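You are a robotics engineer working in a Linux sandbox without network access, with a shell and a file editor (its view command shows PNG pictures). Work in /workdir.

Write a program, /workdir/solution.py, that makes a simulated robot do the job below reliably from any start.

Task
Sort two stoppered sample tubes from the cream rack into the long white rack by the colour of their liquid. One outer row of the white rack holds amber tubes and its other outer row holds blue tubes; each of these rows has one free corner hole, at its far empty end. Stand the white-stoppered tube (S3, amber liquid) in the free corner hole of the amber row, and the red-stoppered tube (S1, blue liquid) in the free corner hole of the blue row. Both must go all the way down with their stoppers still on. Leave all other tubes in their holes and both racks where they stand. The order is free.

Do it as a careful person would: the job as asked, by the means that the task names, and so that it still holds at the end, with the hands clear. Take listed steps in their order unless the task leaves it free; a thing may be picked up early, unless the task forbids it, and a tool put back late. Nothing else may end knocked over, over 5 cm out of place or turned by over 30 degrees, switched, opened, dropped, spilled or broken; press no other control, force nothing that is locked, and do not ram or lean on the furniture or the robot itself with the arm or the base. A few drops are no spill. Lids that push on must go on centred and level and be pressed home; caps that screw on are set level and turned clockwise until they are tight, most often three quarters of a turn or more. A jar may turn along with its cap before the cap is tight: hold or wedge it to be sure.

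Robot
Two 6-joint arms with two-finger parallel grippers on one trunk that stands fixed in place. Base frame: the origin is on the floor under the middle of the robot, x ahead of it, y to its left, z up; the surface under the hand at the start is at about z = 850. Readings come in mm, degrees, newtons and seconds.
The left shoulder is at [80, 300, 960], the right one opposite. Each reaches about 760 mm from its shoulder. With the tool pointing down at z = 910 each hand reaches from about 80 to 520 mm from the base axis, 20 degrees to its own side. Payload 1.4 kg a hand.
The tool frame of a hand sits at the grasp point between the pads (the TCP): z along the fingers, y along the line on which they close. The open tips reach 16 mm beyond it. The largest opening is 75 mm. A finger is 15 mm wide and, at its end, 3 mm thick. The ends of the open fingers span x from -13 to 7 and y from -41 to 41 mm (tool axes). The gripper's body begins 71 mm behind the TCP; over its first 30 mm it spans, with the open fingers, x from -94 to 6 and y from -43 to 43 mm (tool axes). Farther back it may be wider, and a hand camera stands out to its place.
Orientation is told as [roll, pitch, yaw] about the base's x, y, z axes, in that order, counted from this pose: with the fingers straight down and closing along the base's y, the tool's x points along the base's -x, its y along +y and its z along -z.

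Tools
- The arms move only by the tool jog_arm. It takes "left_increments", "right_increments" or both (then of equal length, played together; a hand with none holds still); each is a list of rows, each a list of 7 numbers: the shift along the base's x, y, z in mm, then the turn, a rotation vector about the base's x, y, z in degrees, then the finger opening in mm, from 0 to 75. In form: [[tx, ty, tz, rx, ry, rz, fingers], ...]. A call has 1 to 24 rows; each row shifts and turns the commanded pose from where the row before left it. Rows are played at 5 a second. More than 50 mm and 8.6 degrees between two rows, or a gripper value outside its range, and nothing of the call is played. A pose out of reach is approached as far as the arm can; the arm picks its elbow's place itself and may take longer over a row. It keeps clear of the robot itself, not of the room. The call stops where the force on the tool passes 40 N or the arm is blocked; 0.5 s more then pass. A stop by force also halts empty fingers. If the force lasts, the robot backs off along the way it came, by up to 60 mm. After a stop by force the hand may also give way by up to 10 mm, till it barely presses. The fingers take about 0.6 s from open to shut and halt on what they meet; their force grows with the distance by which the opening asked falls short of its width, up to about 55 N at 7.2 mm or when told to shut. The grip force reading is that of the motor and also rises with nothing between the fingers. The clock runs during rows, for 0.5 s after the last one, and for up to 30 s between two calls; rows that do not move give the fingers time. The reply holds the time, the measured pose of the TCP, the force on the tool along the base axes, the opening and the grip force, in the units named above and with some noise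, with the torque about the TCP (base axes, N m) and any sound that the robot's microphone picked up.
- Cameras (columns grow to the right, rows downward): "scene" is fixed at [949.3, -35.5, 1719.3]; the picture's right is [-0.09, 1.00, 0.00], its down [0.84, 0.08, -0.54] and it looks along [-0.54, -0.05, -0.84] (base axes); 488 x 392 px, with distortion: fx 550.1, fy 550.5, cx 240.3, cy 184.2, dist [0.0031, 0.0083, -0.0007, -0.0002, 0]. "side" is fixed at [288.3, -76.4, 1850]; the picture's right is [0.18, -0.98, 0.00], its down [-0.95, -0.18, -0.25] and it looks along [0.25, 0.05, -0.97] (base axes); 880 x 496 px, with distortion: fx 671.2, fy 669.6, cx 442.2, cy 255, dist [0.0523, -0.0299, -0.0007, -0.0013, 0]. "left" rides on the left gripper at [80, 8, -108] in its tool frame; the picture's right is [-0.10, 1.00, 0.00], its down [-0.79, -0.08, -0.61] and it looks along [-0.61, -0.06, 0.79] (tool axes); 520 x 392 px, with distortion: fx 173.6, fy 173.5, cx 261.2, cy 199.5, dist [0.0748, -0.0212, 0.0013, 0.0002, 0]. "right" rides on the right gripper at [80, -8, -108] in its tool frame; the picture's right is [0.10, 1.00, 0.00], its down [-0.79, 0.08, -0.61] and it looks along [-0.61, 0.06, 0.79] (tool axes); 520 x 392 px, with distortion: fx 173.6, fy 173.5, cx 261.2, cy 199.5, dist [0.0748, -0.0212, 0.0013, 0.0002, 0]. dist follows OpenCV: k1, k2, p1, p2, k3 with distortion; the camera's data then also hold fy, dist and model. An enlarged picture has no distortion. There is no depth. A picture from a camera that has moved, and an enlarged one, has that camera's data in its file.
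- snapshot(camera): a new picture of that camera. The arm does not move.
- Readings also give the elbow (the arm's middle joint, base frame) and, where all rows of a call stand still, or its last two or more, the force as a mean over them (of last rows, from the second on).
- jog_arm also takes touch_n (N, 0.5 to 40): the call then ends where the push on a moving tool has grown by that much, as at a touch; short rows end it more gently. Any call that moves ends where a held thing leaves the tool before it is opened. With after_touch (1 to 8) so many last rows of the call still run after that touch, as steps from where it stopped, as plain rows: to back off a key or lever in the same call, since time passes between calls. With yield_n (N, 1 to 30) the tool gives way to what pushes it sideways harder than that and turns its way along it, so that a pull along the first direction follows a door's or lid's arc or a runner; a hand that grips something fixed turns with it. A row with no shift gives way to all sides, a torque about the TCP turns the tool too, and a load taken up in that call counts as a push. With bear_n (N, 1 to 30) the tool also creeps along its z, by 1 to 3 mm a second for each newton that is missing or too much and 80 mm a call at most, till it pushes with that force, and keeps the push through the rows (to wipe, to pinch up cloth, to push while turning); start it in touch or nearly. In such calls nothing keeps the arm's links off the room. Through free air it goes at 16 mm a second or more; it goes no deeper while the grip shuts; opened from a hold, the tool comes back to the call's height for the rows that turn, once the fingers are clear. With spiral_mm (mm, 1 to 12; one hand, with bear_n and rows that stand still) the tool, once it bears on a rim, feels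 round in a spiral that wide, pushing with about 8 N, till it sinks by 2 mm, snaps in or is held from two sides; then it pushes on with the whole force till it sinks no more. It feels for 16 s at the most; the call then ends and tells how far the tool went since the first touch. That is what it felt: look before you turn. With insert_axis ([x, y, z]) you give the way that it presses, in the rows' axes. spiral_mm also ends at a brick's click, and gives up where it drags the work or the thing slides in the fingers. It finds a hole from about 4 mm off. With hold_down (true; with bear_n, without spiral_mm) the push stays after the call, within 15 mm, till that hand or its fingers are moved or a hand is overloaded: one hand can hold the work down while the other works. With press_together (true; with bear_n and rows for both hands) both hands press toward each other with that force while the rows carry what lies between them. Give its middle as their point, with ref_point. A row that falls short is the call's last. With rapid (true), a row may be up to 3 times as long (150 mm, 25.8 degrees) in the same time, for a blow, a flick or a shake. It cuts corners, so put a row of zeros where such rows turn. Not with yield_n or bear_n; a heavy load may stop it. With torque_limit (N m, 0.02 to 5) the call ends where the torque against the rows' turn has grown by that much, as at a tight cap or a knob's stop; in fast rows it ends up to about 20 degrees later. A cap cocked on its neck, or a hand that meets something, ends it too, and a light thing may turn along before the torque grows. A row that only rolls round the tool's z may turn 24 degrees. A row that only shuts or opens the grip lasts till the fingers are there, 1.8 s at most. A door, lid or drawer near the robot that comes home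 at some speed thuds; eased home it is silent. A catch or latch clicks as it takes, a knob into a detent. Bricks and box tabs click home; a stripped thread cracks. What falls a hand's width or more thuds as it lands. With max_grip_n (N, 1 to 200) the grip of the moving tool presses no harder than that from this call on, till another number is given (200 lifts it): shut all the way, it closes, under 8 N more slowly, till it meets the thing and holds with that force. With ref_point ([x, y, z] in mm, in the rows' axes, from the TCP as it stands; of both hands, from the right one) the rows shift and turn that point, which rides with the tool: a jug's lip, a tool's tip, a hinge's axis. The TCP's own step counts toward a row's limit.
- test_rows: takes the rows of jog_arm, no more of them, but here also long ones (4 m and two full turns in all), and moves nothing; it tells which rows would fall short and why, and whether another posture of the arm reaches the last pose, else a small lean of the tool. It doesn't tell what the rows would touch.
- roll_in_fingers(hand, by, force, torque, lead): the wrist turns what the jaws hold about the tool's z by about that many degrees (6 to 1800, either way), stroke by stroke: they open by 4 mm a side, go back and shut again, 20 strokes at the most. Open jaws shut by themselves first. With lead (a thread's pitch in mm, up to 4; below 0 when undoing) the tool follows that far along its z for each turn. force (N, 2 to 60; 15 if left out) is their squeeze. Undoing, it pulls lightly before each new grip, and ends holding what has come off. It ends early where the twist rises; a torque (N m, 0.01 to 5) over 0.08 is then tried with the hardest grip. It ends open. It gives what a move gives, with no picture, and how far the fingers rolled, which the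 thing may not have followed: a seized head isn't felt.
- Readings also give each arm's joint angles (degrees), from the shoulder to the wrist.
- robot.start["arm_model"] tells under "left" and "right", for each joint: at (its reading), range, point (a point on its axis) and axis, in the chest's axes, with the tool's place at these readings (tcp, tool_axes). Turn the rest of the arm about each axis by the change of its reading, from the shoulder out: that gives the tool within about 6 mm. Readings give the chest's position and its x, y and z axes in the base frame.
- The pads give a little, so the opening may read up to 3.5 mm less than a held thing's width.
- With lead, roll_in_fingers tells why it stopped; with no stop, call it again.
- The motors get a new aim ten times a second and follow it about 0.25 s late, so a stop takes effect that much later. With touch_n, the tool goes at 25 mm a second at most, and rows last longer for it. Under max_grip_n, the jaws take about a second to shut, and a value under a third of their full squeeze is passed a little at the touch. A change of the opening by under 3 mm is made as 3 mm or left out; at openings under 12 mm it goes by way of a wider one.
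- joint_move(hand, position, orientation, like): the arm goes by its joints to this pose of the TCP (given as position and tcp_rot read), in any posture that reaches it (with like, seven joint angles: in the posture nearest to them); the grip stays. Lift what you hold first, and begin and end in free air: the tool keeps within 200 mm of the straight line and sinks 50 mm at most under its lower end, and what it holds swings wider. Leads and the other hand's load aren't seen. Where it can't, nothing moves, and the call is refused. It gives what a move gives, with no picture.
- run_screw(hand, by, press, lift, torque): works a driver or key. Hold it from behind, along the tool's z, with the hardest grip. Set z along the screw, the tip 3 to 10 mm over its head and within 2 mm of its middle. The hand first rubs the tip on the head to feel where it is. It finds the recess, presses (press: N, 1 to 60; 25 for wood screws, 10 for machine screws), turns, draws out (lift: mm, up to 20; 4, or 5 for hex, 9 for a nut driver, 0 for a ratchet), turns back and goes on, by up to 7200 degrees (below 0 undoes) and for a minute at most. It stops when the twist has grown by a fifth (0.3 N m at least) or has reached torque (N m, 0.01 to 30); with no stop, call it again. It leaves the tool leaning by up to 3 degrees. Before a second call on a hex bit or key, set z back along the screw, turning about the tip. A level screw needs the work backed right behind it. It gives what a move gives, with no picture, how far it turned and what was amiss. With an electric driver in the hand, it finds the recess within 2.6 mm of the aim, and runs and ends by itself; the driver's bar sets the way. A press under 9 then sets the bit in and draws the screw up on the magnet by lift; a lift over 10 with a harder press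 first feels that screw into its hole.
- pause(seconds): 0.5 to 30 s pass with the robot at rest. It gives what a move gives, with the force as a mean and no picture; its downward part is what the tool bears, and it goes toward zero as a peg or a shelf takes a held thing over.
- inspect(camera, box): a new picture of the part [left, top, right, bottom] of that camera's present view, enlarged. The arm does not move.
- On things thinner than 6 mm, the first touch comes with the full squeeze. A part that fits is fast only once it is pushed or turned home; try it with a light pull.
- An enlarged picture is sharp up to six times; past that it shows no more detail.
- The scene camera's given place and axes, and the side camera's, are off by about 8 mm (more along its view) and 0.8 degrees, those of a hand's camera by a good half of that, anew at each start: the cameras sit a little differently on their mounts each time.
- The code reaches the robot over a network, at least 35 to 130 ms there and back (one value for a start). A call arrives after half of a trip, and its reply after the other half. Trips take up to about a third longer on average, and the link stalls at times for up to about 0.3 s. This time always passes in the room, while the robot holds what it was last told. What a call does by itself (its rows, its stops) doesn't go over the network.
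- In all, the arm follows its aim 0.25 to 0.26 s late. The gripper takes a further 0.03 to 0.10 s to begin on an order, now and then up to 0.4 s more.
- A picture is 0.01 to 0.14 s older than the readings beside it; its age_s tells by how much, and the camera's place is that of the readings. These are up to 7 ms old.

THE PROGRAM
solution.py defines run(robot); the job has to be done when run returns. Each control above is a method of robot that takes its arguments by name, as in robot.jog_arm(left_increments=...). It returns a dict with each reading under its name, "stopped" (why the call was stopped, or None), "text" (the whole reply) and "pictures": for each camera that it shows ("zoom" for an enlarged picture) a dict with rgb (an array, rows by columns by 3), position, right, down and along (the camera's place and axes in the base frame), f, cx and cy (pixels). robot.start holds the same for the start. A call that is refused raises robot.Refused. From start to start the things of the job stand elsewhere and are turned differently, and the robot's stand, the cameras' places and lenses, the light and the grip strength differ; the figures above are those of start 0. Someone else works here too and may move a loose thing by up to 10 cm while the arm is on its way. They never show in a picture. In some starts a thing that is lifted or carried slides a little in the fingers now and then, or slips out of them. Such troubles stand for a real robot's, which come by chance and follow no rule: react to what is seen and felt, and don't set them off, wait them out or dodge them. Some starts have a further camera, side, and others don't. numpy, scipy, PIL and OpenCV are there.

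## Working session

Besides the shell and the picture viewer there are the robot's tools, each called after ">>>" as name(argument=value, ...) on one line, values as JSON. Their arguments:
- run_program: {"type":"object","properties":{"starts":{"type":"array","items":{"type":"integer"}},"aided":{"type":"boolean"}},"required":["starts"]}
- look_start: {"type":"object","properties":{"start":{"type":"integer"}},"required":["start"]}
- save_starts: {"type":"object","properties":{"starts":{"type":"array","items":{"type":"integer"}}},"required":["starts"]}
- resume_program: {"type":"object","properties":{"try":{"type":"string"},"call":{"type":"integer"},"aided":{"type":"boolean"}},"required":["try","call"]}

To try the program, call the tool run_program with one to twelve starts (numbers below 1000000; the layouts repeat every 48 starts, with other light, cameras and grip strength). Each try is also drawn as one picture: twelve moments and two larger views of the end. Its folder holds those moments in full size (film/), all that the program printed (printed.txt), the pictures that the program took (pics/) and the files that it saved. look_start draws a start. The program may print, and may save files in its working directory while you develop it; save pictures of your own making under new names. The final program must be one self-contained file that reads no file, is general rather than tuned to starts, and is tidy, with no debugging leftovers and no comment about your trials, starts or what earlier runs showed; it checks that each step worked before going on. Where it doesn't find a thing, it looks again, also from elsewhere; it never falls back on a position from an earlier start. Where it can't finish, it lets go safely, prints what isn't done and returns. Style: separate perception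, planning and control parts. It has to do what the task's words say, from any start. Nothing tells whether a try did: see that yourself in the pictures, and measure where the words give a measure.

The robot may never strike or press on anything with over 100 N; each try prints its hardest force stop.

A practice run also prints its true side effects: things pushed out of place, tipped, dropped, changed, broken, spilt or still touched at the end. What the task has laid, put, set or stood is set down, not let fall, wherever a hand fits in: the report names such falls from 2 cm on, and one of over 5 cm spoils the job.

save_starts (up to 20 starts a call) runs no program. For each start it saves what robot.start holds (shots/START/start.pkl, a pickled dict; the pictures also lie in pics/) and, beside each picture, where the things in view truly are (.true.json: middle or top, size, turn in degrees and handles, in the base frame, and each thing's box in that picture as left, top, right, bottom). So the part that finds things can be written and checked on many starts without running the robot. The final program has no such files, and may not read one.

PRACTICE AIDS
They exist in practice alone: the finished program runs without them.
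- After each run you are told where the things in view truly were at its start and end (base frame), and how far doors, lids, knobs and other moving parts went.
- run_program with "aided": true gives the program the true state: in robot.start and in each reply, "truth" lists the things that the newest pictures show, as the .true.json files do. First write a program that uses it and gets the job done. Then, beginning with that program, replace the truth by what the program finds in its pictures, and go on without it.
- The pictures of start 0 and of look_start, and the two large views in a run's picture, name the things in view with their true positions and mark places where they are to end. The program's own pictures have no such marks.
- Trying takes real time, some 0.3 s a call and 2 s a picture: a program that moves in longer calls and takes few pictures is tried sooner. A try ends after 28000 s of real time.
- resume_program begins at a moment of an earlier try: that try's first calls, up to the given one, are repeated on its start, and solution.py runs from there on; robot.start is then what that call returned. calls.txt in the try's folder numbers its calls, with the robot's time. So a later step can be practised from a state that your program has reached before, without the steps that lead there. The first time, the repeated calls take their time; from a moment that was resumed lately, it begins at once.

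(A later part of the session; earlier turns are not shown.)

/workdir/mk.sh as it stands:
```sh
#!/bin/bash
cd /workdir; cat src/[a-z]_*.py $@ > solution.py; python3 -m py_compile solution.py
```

```bash
cd /workdir && ./mk.sh dbg.py && wc -l src/*.py dbg.py && cat src/a_geometry.py src/b_models.py
```

```text
   74 src/a_geometry.py
  169 src/b_models.py
  430 src/c_perception.py
   97 src/d_kinematics.py
   97 src/e_planner.py
   91 src/f_control.py
  161 src/g_hand.py
  151 src/h_skills.py
  169 src/i_job.py
   75 dbg.py
 1514 total
"""Moves two stoppered tubes from the cream rack to their corner holes in the white rack.

Parts: geometry, object models, perception, planning, control, and the job itself.
Lengths are in mm; angles are in radians unless a name or a comment says degrees.
"""
import contextlib
import itertools
from collections import namedtuple

import cv2
import numpy as np
from scipy import fft, ndimage, optimize
from scipy.spatial.transform import Rotation

# ----------------------------------------------------------------------------- geometry

UP = np.array([0.0, 0.0, 1.0])
TOOL_DOWN = np.diag([-1.0, 1.0, -1.0])


def unit(v):
    v = np.asarray(v, float)
    return v / np.maximum(np.linalg.norm(v, axis=-1, keepdims=True), 1e-12)


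def turn(vector):
    """Rotation matrix of a rotation vector."""
    return cv2.Rodrigues(np.asarray(vector, float).reshape(3, 1))[0]


def turn_vector(matrix):
    return Rotation.from_matrix(matrix).as_rotvec()


def turn_onto(a, b):
    """The smallest rotation that takes direction a to direction b."""
    axis = np.cross(a, b)
    return turn(unit(axis) * np.arctan2(np.linalg.norm(axis), np.dot(a, b)))


def frame(rotation=None, origin=(0, 0, 0)):
    """A 4 x 4 pose."""
    pose = np.eye(4)
    if rotation is not None:
        u, _, vt = np.linalg.svd(rotation)
        pose[:3, :3] = u @ vt
    pose[:3, 3] = origin
    return pose


def inverse(pose):
    return frame(pose[:3, :3].T, -pose[:3, :3].T @ pose[:3, 3])


def apply(pose, points):
    return np.asarray(points, float) @ pose[:3, :3].T + pose[:3, 3]


def nudge(step, centre=(0, 0, 0)):
    """The motion that turns by step[3:] about centre and shifts by step[:3]."""
    pose = np.eye(4)
    pose[:3, :3] = turn(step[3:])
    pose[:3, 3] = centre - pose[:3, :3] @ centre + step[:3]
    return pose


def difference(a, b):
    """Shift and rotation vector that take pose b to pose a."""
    return np.r_[a[:3, 3] - b[:3, 3], turn_vector(a[:3, :3] @ b[:3, :3].T)]


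def tool_rotation(pitch, yaw, roll=0.0):
    """Tool axes for angles in degrees; pitch 0 points down and pitch 90 ahead."""
    return Rotation.from_euler("xyz", [roll, -pitch, yaw], degrees=True).as_matrix() @ TOOL_DOWN


# ----------------------------------------------------------------------------- object models

TABLE_Z = 850.0
TUBE_RADIUS, TUBE_LENGTH = 6.0, 100.0
STOPPER_RADIUS, STOPPER_HEIGHT = 7.0, 11.0
LEDGE = 5.6     # over its round bottom a tube's wall begins with a step, which can catch on a hole's rim
WALL_PLAY, BOTTOM_PLAY = 0.9, 1.45      # how far off a hole's middle the wall, and the bottom, can be in it
FILL_HEIGHT = 80.0      # of the open tubes, which are clear above it
FINGER_EDGE, FINGER_REACH = 7.0, 16.0       # a fingertip's corner, along the tool's x and z
BLUE, AMBER, RED = range(3)


def line_samples(a, b, spacing=4.0):
    """Points on a straight edge, each followed by the edge's direction."""
    a, b = np.array(a, float), np.array(b, float)
    count = max(2, round(np.linalg.norm(b - a) / spacing))
    points = a + np.outer((np.arange(count) + 0.5) / count, b - a)
    return np.c_[points, np.tile(unit(b - a), (count, 1))]


def ring_samples(x, y, z, radius, count=12):
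    """Points on a level circle, each followed by its tangent."""
    angle = (np.arange(count) + 0.5) * 2 * np.pi / count
    cos, sin, zero = np.cos(angle), np.sin(angle), np.zeros(count)
    return np.c_[x + radius * cos, y + radius * sin, zero + z, -sin, cos, zero]


class Rack:
    """A rack in its own frame: origin on the table under its middle, y along its rows."""

    def __init__(self, name, rows, columns, pitch, hole_radius, plates, shelves, half_width, ends, guide, seat):
        self.name, self.pitch = name, np.array(pitch)
        self.top, self.guide, self.seat = plates[0][1], guide, seat     # where a tube's bottom meets each plate
        grid = np.stack(np.meshgrid(np.arange(rows) - (rows - 1) / 2,
                                    np.arange(columns) - (columns - 1) / 2, indexing="ij"), -1)
        self.holes = grid * self.pitch
        inner, outer, end_width, end_height = ends
        self.size = np.array([end_width, outer, end_height])
        self.boxes, rims, outline = [], [], []
        for low, high in plates:
            rims += [ring_samples(x, y, high, hole_radius) for x, y in self.holes.reshape(-1, 2)]
        for low, high in plates + shelves:
            self.boxes.append(((-half_width, -inner, low), (half_width, inner, high)))
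            for x, z in itertools.product((-half_width, half_width), (low, high)):
                outline.append(line_samples((x, 2 - inner, z), (x, inner - 2, z)))
        for side in (-1, 1):
            near, far = sorted((side * inner, side * outer))
            self.boxes.append(((-end_width, near, 0), (end_width, far, end_height)))
            for y in (near, far):
                outline.append(line_samples((3 - end_width, y, end_height), (end_width - 3, y, end_height)))
                outline += [line_samples((x, y, 4), (x, y, end_height - 3)) for x in (-end_width, end_width)]
            outline.append(line_samples((3 - end_width, side * inner, self.top),
                                        (end_width - 3, side * inner, self.top)))
        self.edges = np.vstack(rims + outline)
        self.is_rim = np.arange(len(self.edges)) < sum(map(len, rims))
        self.corners = np.array(list(itertools.product(*zip(self.size * (-1, -1, 0), self.size))))
        self.blocks = [((0, 0), (end_width, inner), self.top)]      # (middle, half size, top) of its solid parts
        self.blocks += [((0, side * (inner + outer) / 2), (end_width, (outer - inner) / 2), end_height)
                        for side in (-1, 1)]
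        self.tubes = {}     # hole: top of the tube that stands in it
        self.marks = np.zeros((0, 5))   # (x, y, z, colour, weight): where a colour should or shouldn't show

    def hidden(self, points, eye, by_tubes=True):
        """Which points the rack's own parts hide from an eye (all in the rack's frame)."""
        ray = eye - points
        ray[np.abs(ray) < 1e-6] = 1e-6
        hidden = np.zeros(len(points), bool)
        for low, high in self.boxes:
            a, b = (np.add(low, 0.15) - points) / ray, (np.subtract(high, 0.15) - points) / ray
            enter, leave = np.minimum(a, b).max(1), np.maximum(a, b).min(1)
            hidden |= (enter < leave) & (leave > 0)
        for hole, top in self.tubes.items() if by_tubes else []:
            opaque = top if top > self.seat + TUBE_LENGTH else self.seat + FILL_HEIGHT
            hidden |= behind_tube(points, eye, hole, self.seat, opaque, TUBE_RADIUS + 0.4)
        return hidden


def behind_tube(points, eye, axis, low, high, radius):
    """Which points an upright cylinder hides from an eye."""
    ray, offset = eye - points, points[:, :2] - axis
    flat = (ray[:, :2] ** 2).sum(1) + 1e-9
    nearest = -(offset * ray[:, :2]).sum(1) / flat
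    depth = radius ** 2 - ((offset + nearest[:, None] * ray[:, :2]) ** 2).sum(1)
    half = np.sqrt(np.maximum(depth, 0) / flat)
    a, b = (np.array([[low], [high]]) - points[:, 2]) / (ray[:, 2] + 1e-9)
    enter = np.maximum(np.maximum(nearest - half, np.minimum(a, b)), 0)
    return (depth > 0) & (enter < np.minimum(nearest + half, np.maximum(a, b)))


def cream_rack():
    return Rack("cream", 2, 6, (26.0, 26.0), 6.8, plates=[(57.0, 60.0), (22.0, 25.0)], shelves=[(1.4, 4.4)],
                half_width=32.0, ends=(80.5, 84.0, 32.4, 61.7), guide=25.0, seat=5.0)


def white_rack(mirrored=False):
    """The white rack, amber tubes in its +x row; mirrored tells at which end they stand."""
    rack = Rack("white", 4, 15, (21.5, 15.13), 6.7, plates=[(91.5, 103.0), (57.5, 69.1)],
                shelves=[(26.6, 36.2), (3.0, 15.2)], half_width=41.8, ends=(117.7, 124.7, 42.0, 115.0),
                guide=69.1, seat=37.0)
    rack.blocks += [((0, side * 134), (24, 10), 111.0) for side in (-1, 1)]     # a handle, at either end
    marks, rack.goals = [], {}
    for colour, row, count in ((AMBER, rack.holes[-1, ::-1], 8), (BLUE, rack.holes[0], 7)):
        row = row * (1, -1 if mirrored else 1)
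        rack.goals[colour] = tuple(row[-1])
        rack.tubes.update({(x, y): rack.seat + TUBE_LENGTH for x, y in row[:count]})
        for index, (x, y) in enumerate(row[:-1]):
            marks += [(x, y, z, colour, 1 if index < count else -1) for z in (45, 74, 81, 105, 109)]
    rack.marks = np.array(marks, float)
    return rack


def tube_edges(eye):
    """The edges that a stoppered tube shows to an eye, in its own frame: z along it from its bottom."""
    front = unit(eye * (1, 1, 0))
    side = np.cross(UP, front)
    edges = []
    for radius, low, high, spacing in ((5.2, 8, 51, 2.5), (6.0, 6, 71, 5.0), (5.05, 95.5, 98.5, 1.0),
                                       (STOPPER_RADIUS, 101, 110, 1.5)):
        edges += [line_samples(x * side + low * UP, x * side + high * UP, spacing) for x in (-radius, radius)]
    for radius, z in ((5.2, 9.5), (5.2, 52.5), (6.05, 72.0), (6.05, 86.0), (4.1, 92.3), (6.7, 100.3), (6.5, 111.0)):
        ring = ring_samples(0, 0, z, radius, 28)
        far_side = (z > 110 and eye[2] > z) or (90 < z < 95 and eye[2] < z)
        edges.append(ring[ring[:, :3] @ front * (-1 if far_side else 1) > 0.6 * radius])
    down = np.cross(side, unit(eye - TUBE_RADIUS * UP))
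    angle = np.linspace(-1.2, 1.2, 13)[:, None]
    for radius in (TUBE_RADIUS, 5.15):
        edges.append(np.c_[TUBE_RADIUS * UP + radius * (np.cos(angle) * down + np.sin(angle) * side),
                           np.cos(angle) * side - np.sin(angle) * down])
    return np.vstack(edges)


def liquid_marks(eye):
    """Points (x, y, z, weight) where the liquid's colour should, or shouldn't, show to an eye."""
    front = unit(eye * (1, 1, 0))
    side = np.cross(UP, front)
    marks = [(*(x * side + z * UP), weight) for z in range(18, 48, 3)
             for x, weight in ((-7, -1), (-4, 1), (0, 1), (4, 1), (7, -1))]
    marks += [(*(5 * front + x * side + z * UP), weight) for x in (-2, 0, 2)
              for z, weight in ((6, -1), (8, -1), (16, 1), (48, 1), (50, 1), (62, -1))]
    return np.array(marks)


def finger_size(z):
    """A finger's thickness, and the x of its back, at a place along the tool's z."""
    return np.interp(-z, (-16, 8, 45, 71), (3, 8, 27, 30)), 0.93 * z - 21


def behind_fingers(points, eye, opening):
    """Which points the fingers hide from an eye (all in the tool's frame)."""
    x, y, z = np.moveaxis(points[:, None] + np.arange(1.0, 50.0)[:, None] * unit(eye - points)[:, None], -1, 0)
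    thickness, back = finger_size(z)
    depth = np.abs(y) - opening / 2
    return ((z < FINGER_REACH) & (x > back) & (x < FINGER_EDGE) & (depth > 0.5) & (depth < thickness)).any(1)


def gripper_points(opening, camera_y):
    """Points (tool frame) on those sides of the gripper that come near things, each with a margin to keep."""
    points = []
    for z, side in itertools.product(np.arange(FINGER_REACH, -72, -4), (-1, 1)):
        thickness, back = finger_size(z)
        points += [(FINGER_EDGE, side * (opening / 2 + y), z, 0) for y in np.linspace(0, thickness, 5)]
        points += [(x, side * (opening / 2 + thickness), z, 0) for x in np.arange(0, back, -6)[:6]]
    points += [(x, y, z, 2) for x, y in [(7, y) for y in range(-45, 46, 6)] + [(-10, -45), (-10, 45)]
               for z in range(-71, -102, -6)]
    points += [(x, camera_y * x / 85, -120, 9) for x in range(0, 80, 6)]
    points += [(x, camera_y + y, z, 5) for x, y, z in itertools.product((72, 86, 100), (-11, 0, 11), (-107, -120, -133))]
    return np.array(points, float)
```

```bash
cd /workdir && cat src/c_perception.py
```

```text
# ----------------------------------------------------------------------------- perception

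GOOD_FIT, FAIR_FIT = 0.6, 0.45      # least scores of a rack that is searched for, and of one that is followed


def ramp(value, low, high):
    return np.clip((value - low) / (high - low), 0, 1)


def sample(image, pixels):
    """Values of an image at any array of (u, v) places; zero outside it."""
    flat = np.asarray(pixels, np.float32).reshape(-1, 2)
    padded = np.zeros((-(-max(len(flat), 1) // 1024) * 1024, 2), np.float32)
    padded[:len(flat)] = np.clip(flat, -1e4, 1e4)
    values = cv2.remap(image, padded.reshape(-1, 1024, 2), None, cv2.INTER_LINEAR)
    return values.reshape((-1,) + image.shape[2:])[:len(flat)].reshape(pixels.shape[:-1] + image.shape[2:])


def log_gradients(rgb, blur):
    image = np.log(cv2.GaussianBlur(rgb.astype(np.float32), (0, 0), blur) + 25)
    return [cv2.Sobel(image, cv2.CV_32F, dx, 1 - dx) * (blur / 8) for dx in (1, 0)]


def orientation_field(gx, gy):
    """Edge direction as (cos 2a, sin 2a), of length near one on any clear edge, dark or light."""
    xx, yy, xy = (gx * gx).sum(-1), (gy * gy).sum(-1), (gx * gy).sum(-1)
    return np.dstack([xx - yy, 2 * xy]) / (xx + yy + 0.018 ** 2)[..., None]


class View:
    """One picture without distortion, with the pose that its camera is said to have."""

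    def __init__(self, picture):
        self.rgb = np.ascontiguousarray(picture["rgb"])
        self.size = np.array(self.rgb.shape[1::-1])
        self.f = float(picture["f"])
        self.centre = np.array([picture["cx"], picture["cy"]], float)
        self.pose = frame(np.c_[picture["right"], picture["down"], picture["along"]], picture["position"])
        if "dist" in picture:
            matrix = np.array([[self.f, 0, self.centre[0]], [0, picture["fy"], self.centre[1]], [0, 0, 1]])
            wanted = matrix.copy()
            wanted[1, 1] = self.f
            self.rgb = cv2.undistort(self.rgb, matrix, np.array(picture["dist"], float), None, wanted)
        self.gx, self.gy = log_gradients(self.rgb, 0.9)
        self.field = orientation_field(self.gx, self.gy)
        red, green, blue = np.moveaxis(np.log(cv2.GaussianBlur(self.rgb.astype(np.float32), (0, 0), 0.7) + 12), -1, 0)
        self.colours = np.dstack([
            ramp(blue - np.maximum(red, green), 0.15, 0.45),
            ramp(red - green, 0.22, 0.38) * ramp(green - blue, 0.12, 0.3),
            ramp(red - green, 0.5, 0.8) * ramp(green - blue, 0.4, 0.2)])

    def pixels(self, points):
        """Where points, given in the camera's frame, lie in the picture."""
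        return self.centre + self.f * points[..., :2] / np.maximum(points[..., 2:], 1e-3)

    def inside(self, pixels, margin=3):
        return ((pixels >= margin) & (pixels <= self.size - 1 - margin)).all(-1)

    def outline(self, pose, edges):
        """Pixels and unit normals of edge samples of a thing with this pose in the camera's frame."""
        points = apply(pose, edges[:, :3])
        pixels = self.pixels(points)
        along = unit(self.pixels(points + 0.1 * edges[:, 3:] @ pose[:3, :3].T) - pixels)
        return pixels, along[:, ::-1] * (-1, 1)

    def nearest_edges(self, pixels, normals, reach):
        """For each pixel, how far along its normal the best edge lies, and that edge's clearness (0 to 1)."""
        steps = np.linspace(-reach - 0.7, reach + 0.7, 2 * int(np.ceil(reach * 1.4)) + 3)
        places = pixels[:, None] + steps[:, None] * normals[:, None]
        gx, gy = sample(self.gx, places), sample(self.gy, places)
        nx, ny = normals[:, None, :1], normals[:, None, 1:]
        across = np.linalg.norm(gx * nx + gy * ny, axis=-1)
        along = np.linalg.norm(gx * ny - gy * nx, axis=-1)
        middle = across[:, 1:-1]
        peak = (middle >= across[:, :-2]) & (middle > across[:, 2:]) & (middle > 2 * along[:, 1:-1])
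        clearness = peak * middle ** 2 / (middle ** 2 + 0.015 ** 2)
        best = (clearness * np.exp(-1.2 * (steps[1:-1] / reach) ** 2)).argmax(1)
        rows = np.arange(len(pixels))
        a, b, c = (across[rows, best + i] for i in range(3))
        fraction = np.clip(0.5 * (a - c) / np.minimum(a - 2 * b + c, -1e-9), -0.5, 0.5)
        return steps[best + 1] + fraction * (steps[1] - steps[0]), clearness[rows, best] * self.inside(pixels)


def doubled(normals):
    return np.stack([normals[..., 0] ** 2 - normals[..., 1] ** 2, 2 * normals[..., 0] * normals[..., 1]], -1)


class RackFit:
    """Fits a rack to one picture. Its poses take rack points into the camera's frame."""

    def __init__(self, view, rack, pose, covered=None):
        self.view, self.rack = view, rack
        eye = inverse(pose)[:3, 3]
        pixels = view.pixels(apply(pose, rack.edges[:, :3]))
        margin = -0.15 * view.size[0]
        shown = ~rack.hidden(rack.edges[:, :3], eye) & view.inside(pixels, margin)
        if covered is not None:
            shown &= ~covered(rack.edges[:, :3], eye)
        self.edges, self.is_rim = rack.edges[shown], rack.is_rim[shown]
        facing = rack.marks[:, :3] + 5.5 * unit((eye - rack.marks[:, :3]) * (1, 1, 0))
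        self.marks = np.c_[facing, rack.marks[:, 3:]][~rack.hidden(facing, eye, by_tubes=False)]
        self.middle = self.edges[:, :3].mean(0) if len(self.edges) else np.zeros(3)
        self.scale = view.f / max(apply(pose, self.middle)[2], 50)      # pixels per mm

    def colour_score(self, colours, pixels):
        """How well the colours at the marks' pixels (last but one axis) agree with the marks."""
        weights = self.marks[:, 4]
        values = sample(colours, pixels)[..., np.arange(len(weights)), self.marks[:, 3].astype(int)]
        return values @ weights / max((weights > 0).sum(), 1)

    def score(self, pose):
        """Share of the edges that are found where this pose puts them, and the colours' agreement."""
        pixels, normals = self.view.outline(pose, self.edges)
        inside = self.view.inside(pixels)
        agreement = (sample(self.view.field, pixels) * doubled(normals)).sum(1) * inside
        edges = agreement.sum() / max(inside.sum(), 0.6 * len(inside), 60)
        return edges + 0.25 * self.colour_score(self.view.colours, self.view.pixels(apply(pose, self.marks[:, :3])))

    def refine(self, pose, reaches, spread=(15.0, 0.06), every=1):
        """Pulls the model's edges onto the picture's; spread (mm, rad) is how far the pose may be off."""
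        view, edges = self.view, self.edges[::every]
        trust = np.where(self.is_rim[::every], 1.0, 0.5)
        prior = np.diag(np.repeat(1 / np.square(spread), 3))
        moved = np.zeros(6)
        for reach in reaches:
            reach = max(reach * self.scale, 1.5)
            pixels, normals = view.outline(pose, edges)
            gaps, clearness = view.nearest_edges(pixels, normals, reach)
            points, centre = apply(pose, edges[:, :3]), apply(pose, self.middle)
            depth = np.maximum(points[:, 2:], 1.0)
            slope = np.c_[normals, -(normals * points[:, :2] / depth).sum(1)] * view.f / depth
            jacobian = np.c_[slope, np.cross(points - centre, slope)]
            step = np.zeros(6)
            for width in (reach / 1.5, reach / 3, reach / 4):
                weights = trust * clearness / (1 + ((gaps - jacobian @ step) / width) ** 2) / (3 * reach) ** 2 * 4
                information = jacobian.T @ (jacobian * weights[:, None]) + prior
                step = np.linalg.solve(information, jacobian.T @ (weights * gaps) - prior @ moved)
            pose, moved = nudge(step, centre) @ pose, moved + step
        return pose

    def guesses(self, pose, swing, count):
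        """The likeliest poses if the camera is turned by up to swing and stands a little elsewhere."""
        view, edges = self.view, self.edges[::max(1, len(self.edges) // 260)]
        field = cv2.GaussianBlur(view.field, (0, 0), max(1.1 * self.scale, 0.8))
        colours = cv2.GaussianBlur(view.colours, (0, 0), max(2.0 * self.scale, 0.8))
        centre = apply(pose, self.middle)
        sight = unit(centre)
        side = unit(np.cross(sight, (0, 1, 0)))
        axes = np.array([side, np.cross(sight, side), sight])
        half = int(np.ceil(swing * np.linalg.norm(centre) / 2.2))
        grid = np.stack(np.meshgrid(*[np.linspace(-swing, swing, 2 * half + 1)] * 2), -1)
        pans = Rotation.from_rotvec(grid.reshape(-1, 2) @ axes[:2]).as_matrix().astype(np.float32)
        variants = [np.zeros(4)]
        if swing > 0.04:
            variants += [np.array(v) for v in itertools.product((-.04, .04), (-.04, .04), (-.04, 0, .04), (-.03, .03))]
        found = []
        for variant in variants:
            start = nudge(np.r_[variant[3] * centre, variant[:3] @ axes], centre) @ pose
            wanted = doubled(view.outline(start, edges)[1]).astype(np.float32)
            points = apply(start, np.r_[edges[:, :3], self.marks[:, :3]]).astype(np.float32)
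            pixels = view.pixels(points @ pans.transpose(0, 2, 1))
            scores = sample(field, pixels[:, :len(edges)]).reshape(len(pans), -1) @ wanted.ravel() / len(edges)
            scores = (scores + 0.15 * self.colour_score(colours, pixels[:, len(edges):])).reshape(grid.shape[:2])
            peaks = np.flatnonzero(scores == ndimage.maximum_filter(scores, 3))
            found += [(scores.flat[i], frame(pans[i].astype(float)) @ start)
                      for i in peaks[np.argsort(-scores.flat[peaks])[:3]]]
        return [pose for _, pose in sorted(found, key=lambda entry: -entry[0])[:count]]


def fit_rack(view, rack, pose, swing, covered=None):
    """The rack's pose in the camera's frame, near the given one, and the score of that fit."""
    fit = RackFit(view, rack, pose, covered)
    if len(fit.edges) < 60:
        return pose, 0.0
    starts = fit.guesses(pose, swing, 10 if swing > 0.04 else 3) if swing else [pose]
    every = max(1, len(fit.edges) // 500)
    best = max((fit.refine(start, (3, 3, 2, 2, 1.2), every=every) for start in starts), key=fit.score)
    fit = RackFit(view, rack, best, covered)
    while swing:
        shifts = [(0, side * rack.pitch[1], 0) for side in (-1, 1)] + [(side * rack.pitch[0], 0, 0) for side in (-1, 1)]
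        rival = max((fit.refine(best @ frame(None, shift), (2, 1.2), every=every) for shift in shifts), key=fit.score)
        if fit.score(rival) < fit.score(best) + 0.005:
            break
        best = rival
    fit = RackFit(view, rack, best, covered)
    best = fit.refine(best, (2, 1.5, 1.0, 0.8, 0.6))
    return best, fit.score(best)


def standing(pose):
    """The nearest pose of a thing that stands level on the table."""
    yaw = np.arctan2(pose[1, 0] - pose[0, 1], pose[0, 0] + pose[1, 1])
    return frame(turn(yaw * UP), (*pose[:2, 3], TABLE_Z))


def same_way_round(place, other):
    """A rack's place, with its two ends taken for each other if that agrees better with another place."""
    return place if place[:3, 0] @ other[:3, 0] > 0 else place @ frame(turn(np.pi * UP))


def scan_table(view, rack, count, area=((200, -520), (1000, 680)), cell=2.0):
    """Likely places of a rack anywhere on the table: matches its top plate in a view from above."""
    x, y = (np.arange(low, high, cell) for low, high in zip(*area))
    plane = np.stack(np.broadcast_arrays(x[None], y[:, None], TABLE_Z + rack.top), -1)
    pixels = view.pixels(apply(inverse(view.pose), plane))
    field = orientation_field(*log_gradients(sample(view.rgb, pixels), 0.6))
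    field *= ndimage.binary_erosion(view.inside(pixels), iterations=2)[..., None]
    spectrum = fft.fft2(field[..., 0] + 1j * field[..., 1])
    edges = rack.edges[np.abs(rack.edges[:, 2] - rack.top) < 0.01]
    best, best_yaw = np.full(field.shape[:2], -1.0), np.zeros(field.shape[:2])
    for yaw in np.arange(0, np.pi, 1.6 * cell / rack.size[1]):
        spin = turn(yaw * UP)[:2, :2]
        columns, rows = np.rint(edges[:, :2] @ spin.T / cell).astype(int).T
        template = np.zeros(field.shape[:2], np.complex64)
        np.add.at(template, (rows, columns), -((edges[:, 3:5] @ spin.T) @ (1, 1j)) ** 2)
        match = fft.ifft2(spectrum * np.conj(fft.fft2(template))).real / len(edges)
        best_yaw[match > best] = yaw
        best = np.maximum(best, match)
    peaks = np.argwhere(best == ndimage.maximum_filter(best, 25))
    peaks = peaks[np.argsort(-best[tuple(peaks.T)])[:count]]
    return [(best[row, column], frame(turn(best_yaw[row, column] * UP), (x[column], y[row], TABLE_Z)))
            for row, column in peaks]


def find_mount(view, mount, opening):
    """The camera's pose on the tool, from where the two dark fingertips show; None if they don't."""
    tips = np.array([[FINGER_EDGE, side * (opening / 2 + 1.8), FINGER_REACH] for side in (-1, 1)])
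    grey = cv2.GaussianBlur(view.rgb.max(2), (0, 0), 1.0)
    dark = cv2.threshold(grey, 0, 1, cv2.THRESH_BINARY_INV + cv2.THRESH_OTSU)[1]
    labels = cv2.connectedComponents(dark)[1]
    found = []
    for tip in tips:
        face = tip - list(itertools.product((0, 8, 16), (-4, 0, 4), (20, 26, 32)))
        columns, rows = np.clip(view.pixels(apply(inverse(mount), face)), 0, view.size - 1).astype(int).T
        votes = np.bincount(labels[rows, columns], minlength=2)[1:]
        if not votes.any():
            return None
        finger = np.argwhere(labels == votes.argmax() + 1)[:, ::-1]
        end, stem = view.pixels(apply(inverse(mount), [tip, tip - (0, 0, 10)]))
        height = finger @ unit(end - stem)
        found.append(finger[height > height.max() - 2.5].mean(0))

    def misses(origin):
        return (view.pixels(apply(inverse(frame(mount[:3, :3], origin)), tips)) - found).ravel()

    fit = optimize.least_squares(misses, mount[:3, 3])
    if np.abs(fit.fun).max() > 0.008 * view.f or np.linalg.norm(fit.x - mount[:3, 3]) > 16:
        return None
    return frame(mount[:3, :3], fit.x)


class TubeFit:
    """Fits a stoppered tube to several pictures.

    Each sight is a view with its camera's pose; all poses are in one frame. The spread tells how far the
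    tube may be off along and about the axes of the pivot, a pose in that frame.
    """

    def __init__(self, sights, colour, pose, pivot, spread, hidden=None):
        self.colour, self.start, self.pivot, self.spread = colour, pose, pivot, np.asarray(spread, float)
        self.sights = []
        for view, camera in sights:
            eye = apply(inverse(pose), camera[:3, 3])
            edges, marks = tube_edges(eye), liquid_marks(eye)
            if hidden is not None:
                edges, marks = (part[~hidden(apply(pose, part[:, :3]), camera[:3, 3])] for part in (edges, marks))
            self.sights.append((view, inverse(camera), edges, marks, view.f / np.linalg.norm(eye - 50 * UP)))

    def pose(self, step):
        pose = self.pivot @ nudge(step) @ inverse(self.pivot) @ self.start
        return frame(pose[:3, :3], pose[:3, 3])

    def scores(self, steps, sights, blur=0.0):
        """How well edges and colour agree with the sights after each of these steps (blur in mm)."""
        spins = Rotation.from_rotvec(steps[:, 3:]).as_matrix().astype(np.float32)
        local = inverse(self.pivot) @ self.start
        edge_sum, edge_count, colour_sum, colour_count = 0.0, 0.0, 0.0, 0.0
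        for view, to_camera, edges, marks, scale in sights:
            field, colours = view.field, np.ascontiguousarray(view.colours[..., self.colour])
            if blur:
                field, colours = (cv2.GaussianBlur(image, (0, 0), blur * scale) for image in (field, colours))
                field *= np.sqrt(max(blur * scale, 1))
            points = apply(local, np.r_[edges[:, :3], marks[:, :3]]) @ spins.transpose(0, 2, 1) + steps[:, None, :3]
            pixels = view.pixels(apply(to_camera @ self.pivot, points))
            inside = view.inside(pixels)
            wanted = doubled(view.outline(to_camera @ self.start, edges)[1])
            edge_sum += ((sample(field, pixels[:, :len(edges)]) * wanted).sum(-1) * inside[:, :len(edges)]).sum(1)
            colour_sum += sample(colours, pixels[:, len(edges):]) @ marks[:, 3]
            edge_count += inside[:, :len(edges)].sum(1).mean()
            colour_count += (inside[:, len(edges):] @ (marks[:, 3] > 0).astype(float)).mean()
        return edge_sum / max(edge_count, 30), colour_sum / max(colour_count, 15)

    def merit(self, steps, blur=0.0):
        edges, colour = self.scores(steps, self.sights, blur)
        return edges + 0.4 * colour - 0.004 * ((steps / self.spread) ** 2).sum(1)

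    def refine(self, step, reaches):
        """Pulls the tube's edges onto those of the pictures."""
        prior = np.diag(1 / self.spread ** 2)
        for reach in reaches:
            pose, rows, gaps, trust = self.pose(step), [], [], []
            for view, to_camera, edges, _, scale in self.sights:
                pixels, normals = view.outline(to_camera @ pose, edges)
                gap, clearness = view.nearest_edges(pixels, normals, max(reach * scale, 1.0))
                points = apply(to_camera @ pose, edges[:, :3])
                slope = np.c_[normals, -(normals * points[:, :2] / points[:, 2:]).sum(1)] * view.f / points[:, 2:]
                slope = slope @ (to_camera @ self.pivot)[:3, :3] / scale
                arms = apply(inverse(self.pivot) @ pose, edges[:, :3]) - step[:3]
                rows.append(np.c_[slope, np.cross(arms, slope)])
                gaps.append(gap / scale)
                trust.append(clearness / (0.3 ** 2 + (1.5 / scale) ** 2 + reach ** 2))
            jacobian, gaps, trust = np.vstack(rows), np.concatenate(gaps), np.concatenate(trust)
            change = np.zeros(6)
            for width in (reach, reach / 1.5, reach / 2):
                weights = trust / (1 + ((gaps - jacobian @ change) / width) ** 2)
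                information = jacobian.T @ (jacobian * weights[:, None]) + prior
                change = np.linalg.solve(information, jacobian.T @ (weights * gaps) - prior @ step)
            step = step + change
        return step

    def best(self):
        """The tube's pose, the score of its edges in each sight, and that of its colour."""
        dice = np.random.default_rng(0)
        steps, spread = np.zeros((1, 6)), self.spread
        for blur, kept in ((1.6, 30), (1.0, 20), (0.6, 12), (0.4, 6)):
            steps = np.r_[steps, steps[dice.integers(len(steps), size=900)] + dice.normal(size=(900, 6)) * spread]
            steps = steps[np.argsort(-self.merit(steps, blur))[:kept]]
            spread = np.minimum(self.spread, blur * np.repeat([0.9, 0.016], 3))
        steps = np.array([self.refine(step, (1.0, 0.7, 0.5, 0.4, 0.3)) for step in (np.zeros(6), *steps)])
        step = steps[None, self.merit(steps).argmax()]
        edges = [self.scores(step, [sight])[0][0] for sight in self.sights]
        return self.pose(step[0]), edges, self.scores(step, self.sights)[1][0]


def hole_evidence(view, rack, pose, hole):
    """How much a hole seems to hold a tube, a stopper, and each colour (all about 0 to 1)."""
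    foot = np.r_[hole, rack.seat]
    eye = inverse(pose)[:3, 3]
    tube = pose @ frame(None, foot)
    side = np.cross(UP, unit((eye - foot) * (1, 1, 0)))
    glass = [line_samples(x * side + 62 * UP, x * side + 98 * UP, 3.0) for x in (-5.7, 5.7)]
    glass += [ring_samples(0, 0, TUBE_LENGTH, 5.8, 20)]
    stopper = tube_edges(eye - foot)
    leans = [frame(turn((a, b, 0))) for a, b in itertools.product(np.linspace(-0.027, 0.027, 7), repeat=2)]
    shapes = []
    for edges in (np.vstack(glass), stopper[stopper[:, 2] > 92]):
        outlines = (view.outline(tube @ lean, edges) for lean in leans)
        shapes.append(max((sample(view.field, pixels) * doubled(normals)).sum(1).mean() for pixels, normals in outlines))
    liquid = foot + [x * side + z * UP for x in (-3, 0, 3) for z in range(12, 52, 3)]
    liquid = liquid[~rack.hidden(liquid, eye, by_tubes=False)]
    head = foot + [x * side + z * UP for x in (-3, 0, 3) for z in (103, 106, 109)]
    blue, amber, _ = sample(view.colours, view.pixels(apply(pose, liquid))).sum(0) / max(len(liquid), 6)
    return *shapes, blue, amber, sample(view.colours, view.pixels(apply(pose, head)))[:, RED].mean()


def read_rack(sights, rack):
    """The holes that hold a tube, and of those the hole of each sample that is seen, by its liquid's colour.

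    Each sight is a view and the rack's pose in it; a tube behind an empty hole misleads only one of them.
    """
    holes = [tuple(hole) for hole in rack.holes.reshape(-1, 2)]
    evidence = np.array([[hole_evidence(view, rack, pose, hole) for hole in holes] for view, pose in sights])
    glass, (_, stopper, blue, amber, red) = evidence[..., 0].min(0), evidence.mean(0).T
    likeness = {BLUE: stopper + 0.5 * red + 0.3 * blue, AMBER: stopper - 0.5 * red + 0.3 * amber}
    samples = {colour: holes[scores.argmax()] for colour, scores in likeness.items()
               if scores.max() > 0.5 and (red[scores.argmax()] > 0.4) == (colour == BLUE)}
    return [hole for hole, score in zip(holes, glass) if score > 0.33 or hole in samples.values()], samples


class HoleCentre:
    """Where a hole's middle is felt to be, against where it is seen, from the places that a tube takes in it."""

    def __init__(self):
        self.grid = np.stack(np.meshgrid(*[np.arange(-2.5, 2.55, 0.1)] * 2, indexing="ij"), -1)
        self.belief = np.exp(-0.5 * (self.grid ** 2).sum(-1) / 0.6 ** 2)

    def note(self, place, nearest, farthest):
        """Takes in that the middle lies within this range of distances from a place."""
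        distance = np.linalg.norm(self.grid - place, axis=-1)
        self.belief *= 0.05 + np.exp(-0.5 * ((distance - np.clip(distance, nearest, farthest)) / 0.3) ** 2)
        self.belief /= self.belief.max()

    def aim(self):
        return self.grid.reshape(-1, 2)[ndimage.gaussian_filter(self.belief, 4.0).argmax()]


def enlarge(robot, camera, lens, points, margin=8.0):
    """An enlarged picture of points that are given in the camera's frame; lens is any whole view of that camera."""
    pixels = np.clip(lens.pixels(points), 0, lens.size)
    low, high = pixels.min(0) - margin, pixels.max(0) + margin
    half = lens.size / 2 * np.clip(((high - low) / lens.size).max(), 1 / 6, 1)
    middle = np.clip((low + high) / 2, half, lens.size - half)
    box = [*map(float, middle - half), *map(float, middle + half)]
    return View(robot.inspect(camera=camera, box=box)["pictures"]["zoom"])


def best_model(view, models, pose, swing):
    """Fits each model of a rack, either way round if there are several: the best score, its model and its pose."""
    ways = [pose @ frame(turn(half_turns * np.pi * UP)) for half_turns in range(len(models))]
    fits = [(rack, *fit_rack(view, rack, way, swing)) for rack, way in itertools.product(models, ways)]
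    rack, pose, score = max(fits, key=lambda fit: fit[2])
    return score, rack, pose


def search_rack(robot, camera, whole, models):
    """Looks for a rack all over a camera's whole view: its score, the model that fits, and its pose in the camera."""
    best = (0.0, None, None)
    for _, guess in scan_table(whole, models[0], 3):
        guess = inverse(whole.pose) @ guess
        view = enlarge(robot, camera, whole, apply(guess, models[0].corners))
        swing = min(12.0 / np.linalg.norm(guess[:3, 3]), 0.04)
        best = max(best, best_model(view, models, guess, swing), key=lambda entry: entry[0])
        if best[0] > GOOD_FIT:
            break
    return best


def find_rack(robot, cameras, models):
    """The place on the table of the rack that one of these models fits, by the fixed cameras; None if unseen."""
    best_score, best_place = 0.5, None
    for camera in cameras:
        whole = View(robot.snapshot(camera=camera)["pictures"][camera])
        score, _, pose = search_rack(robot, camera, whole, models)
        if score > best_score:
            best_score, best_place = score, standing(whole.pose @ pose)
        if score > GOOD_FIT:
            break
    return best_place
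```

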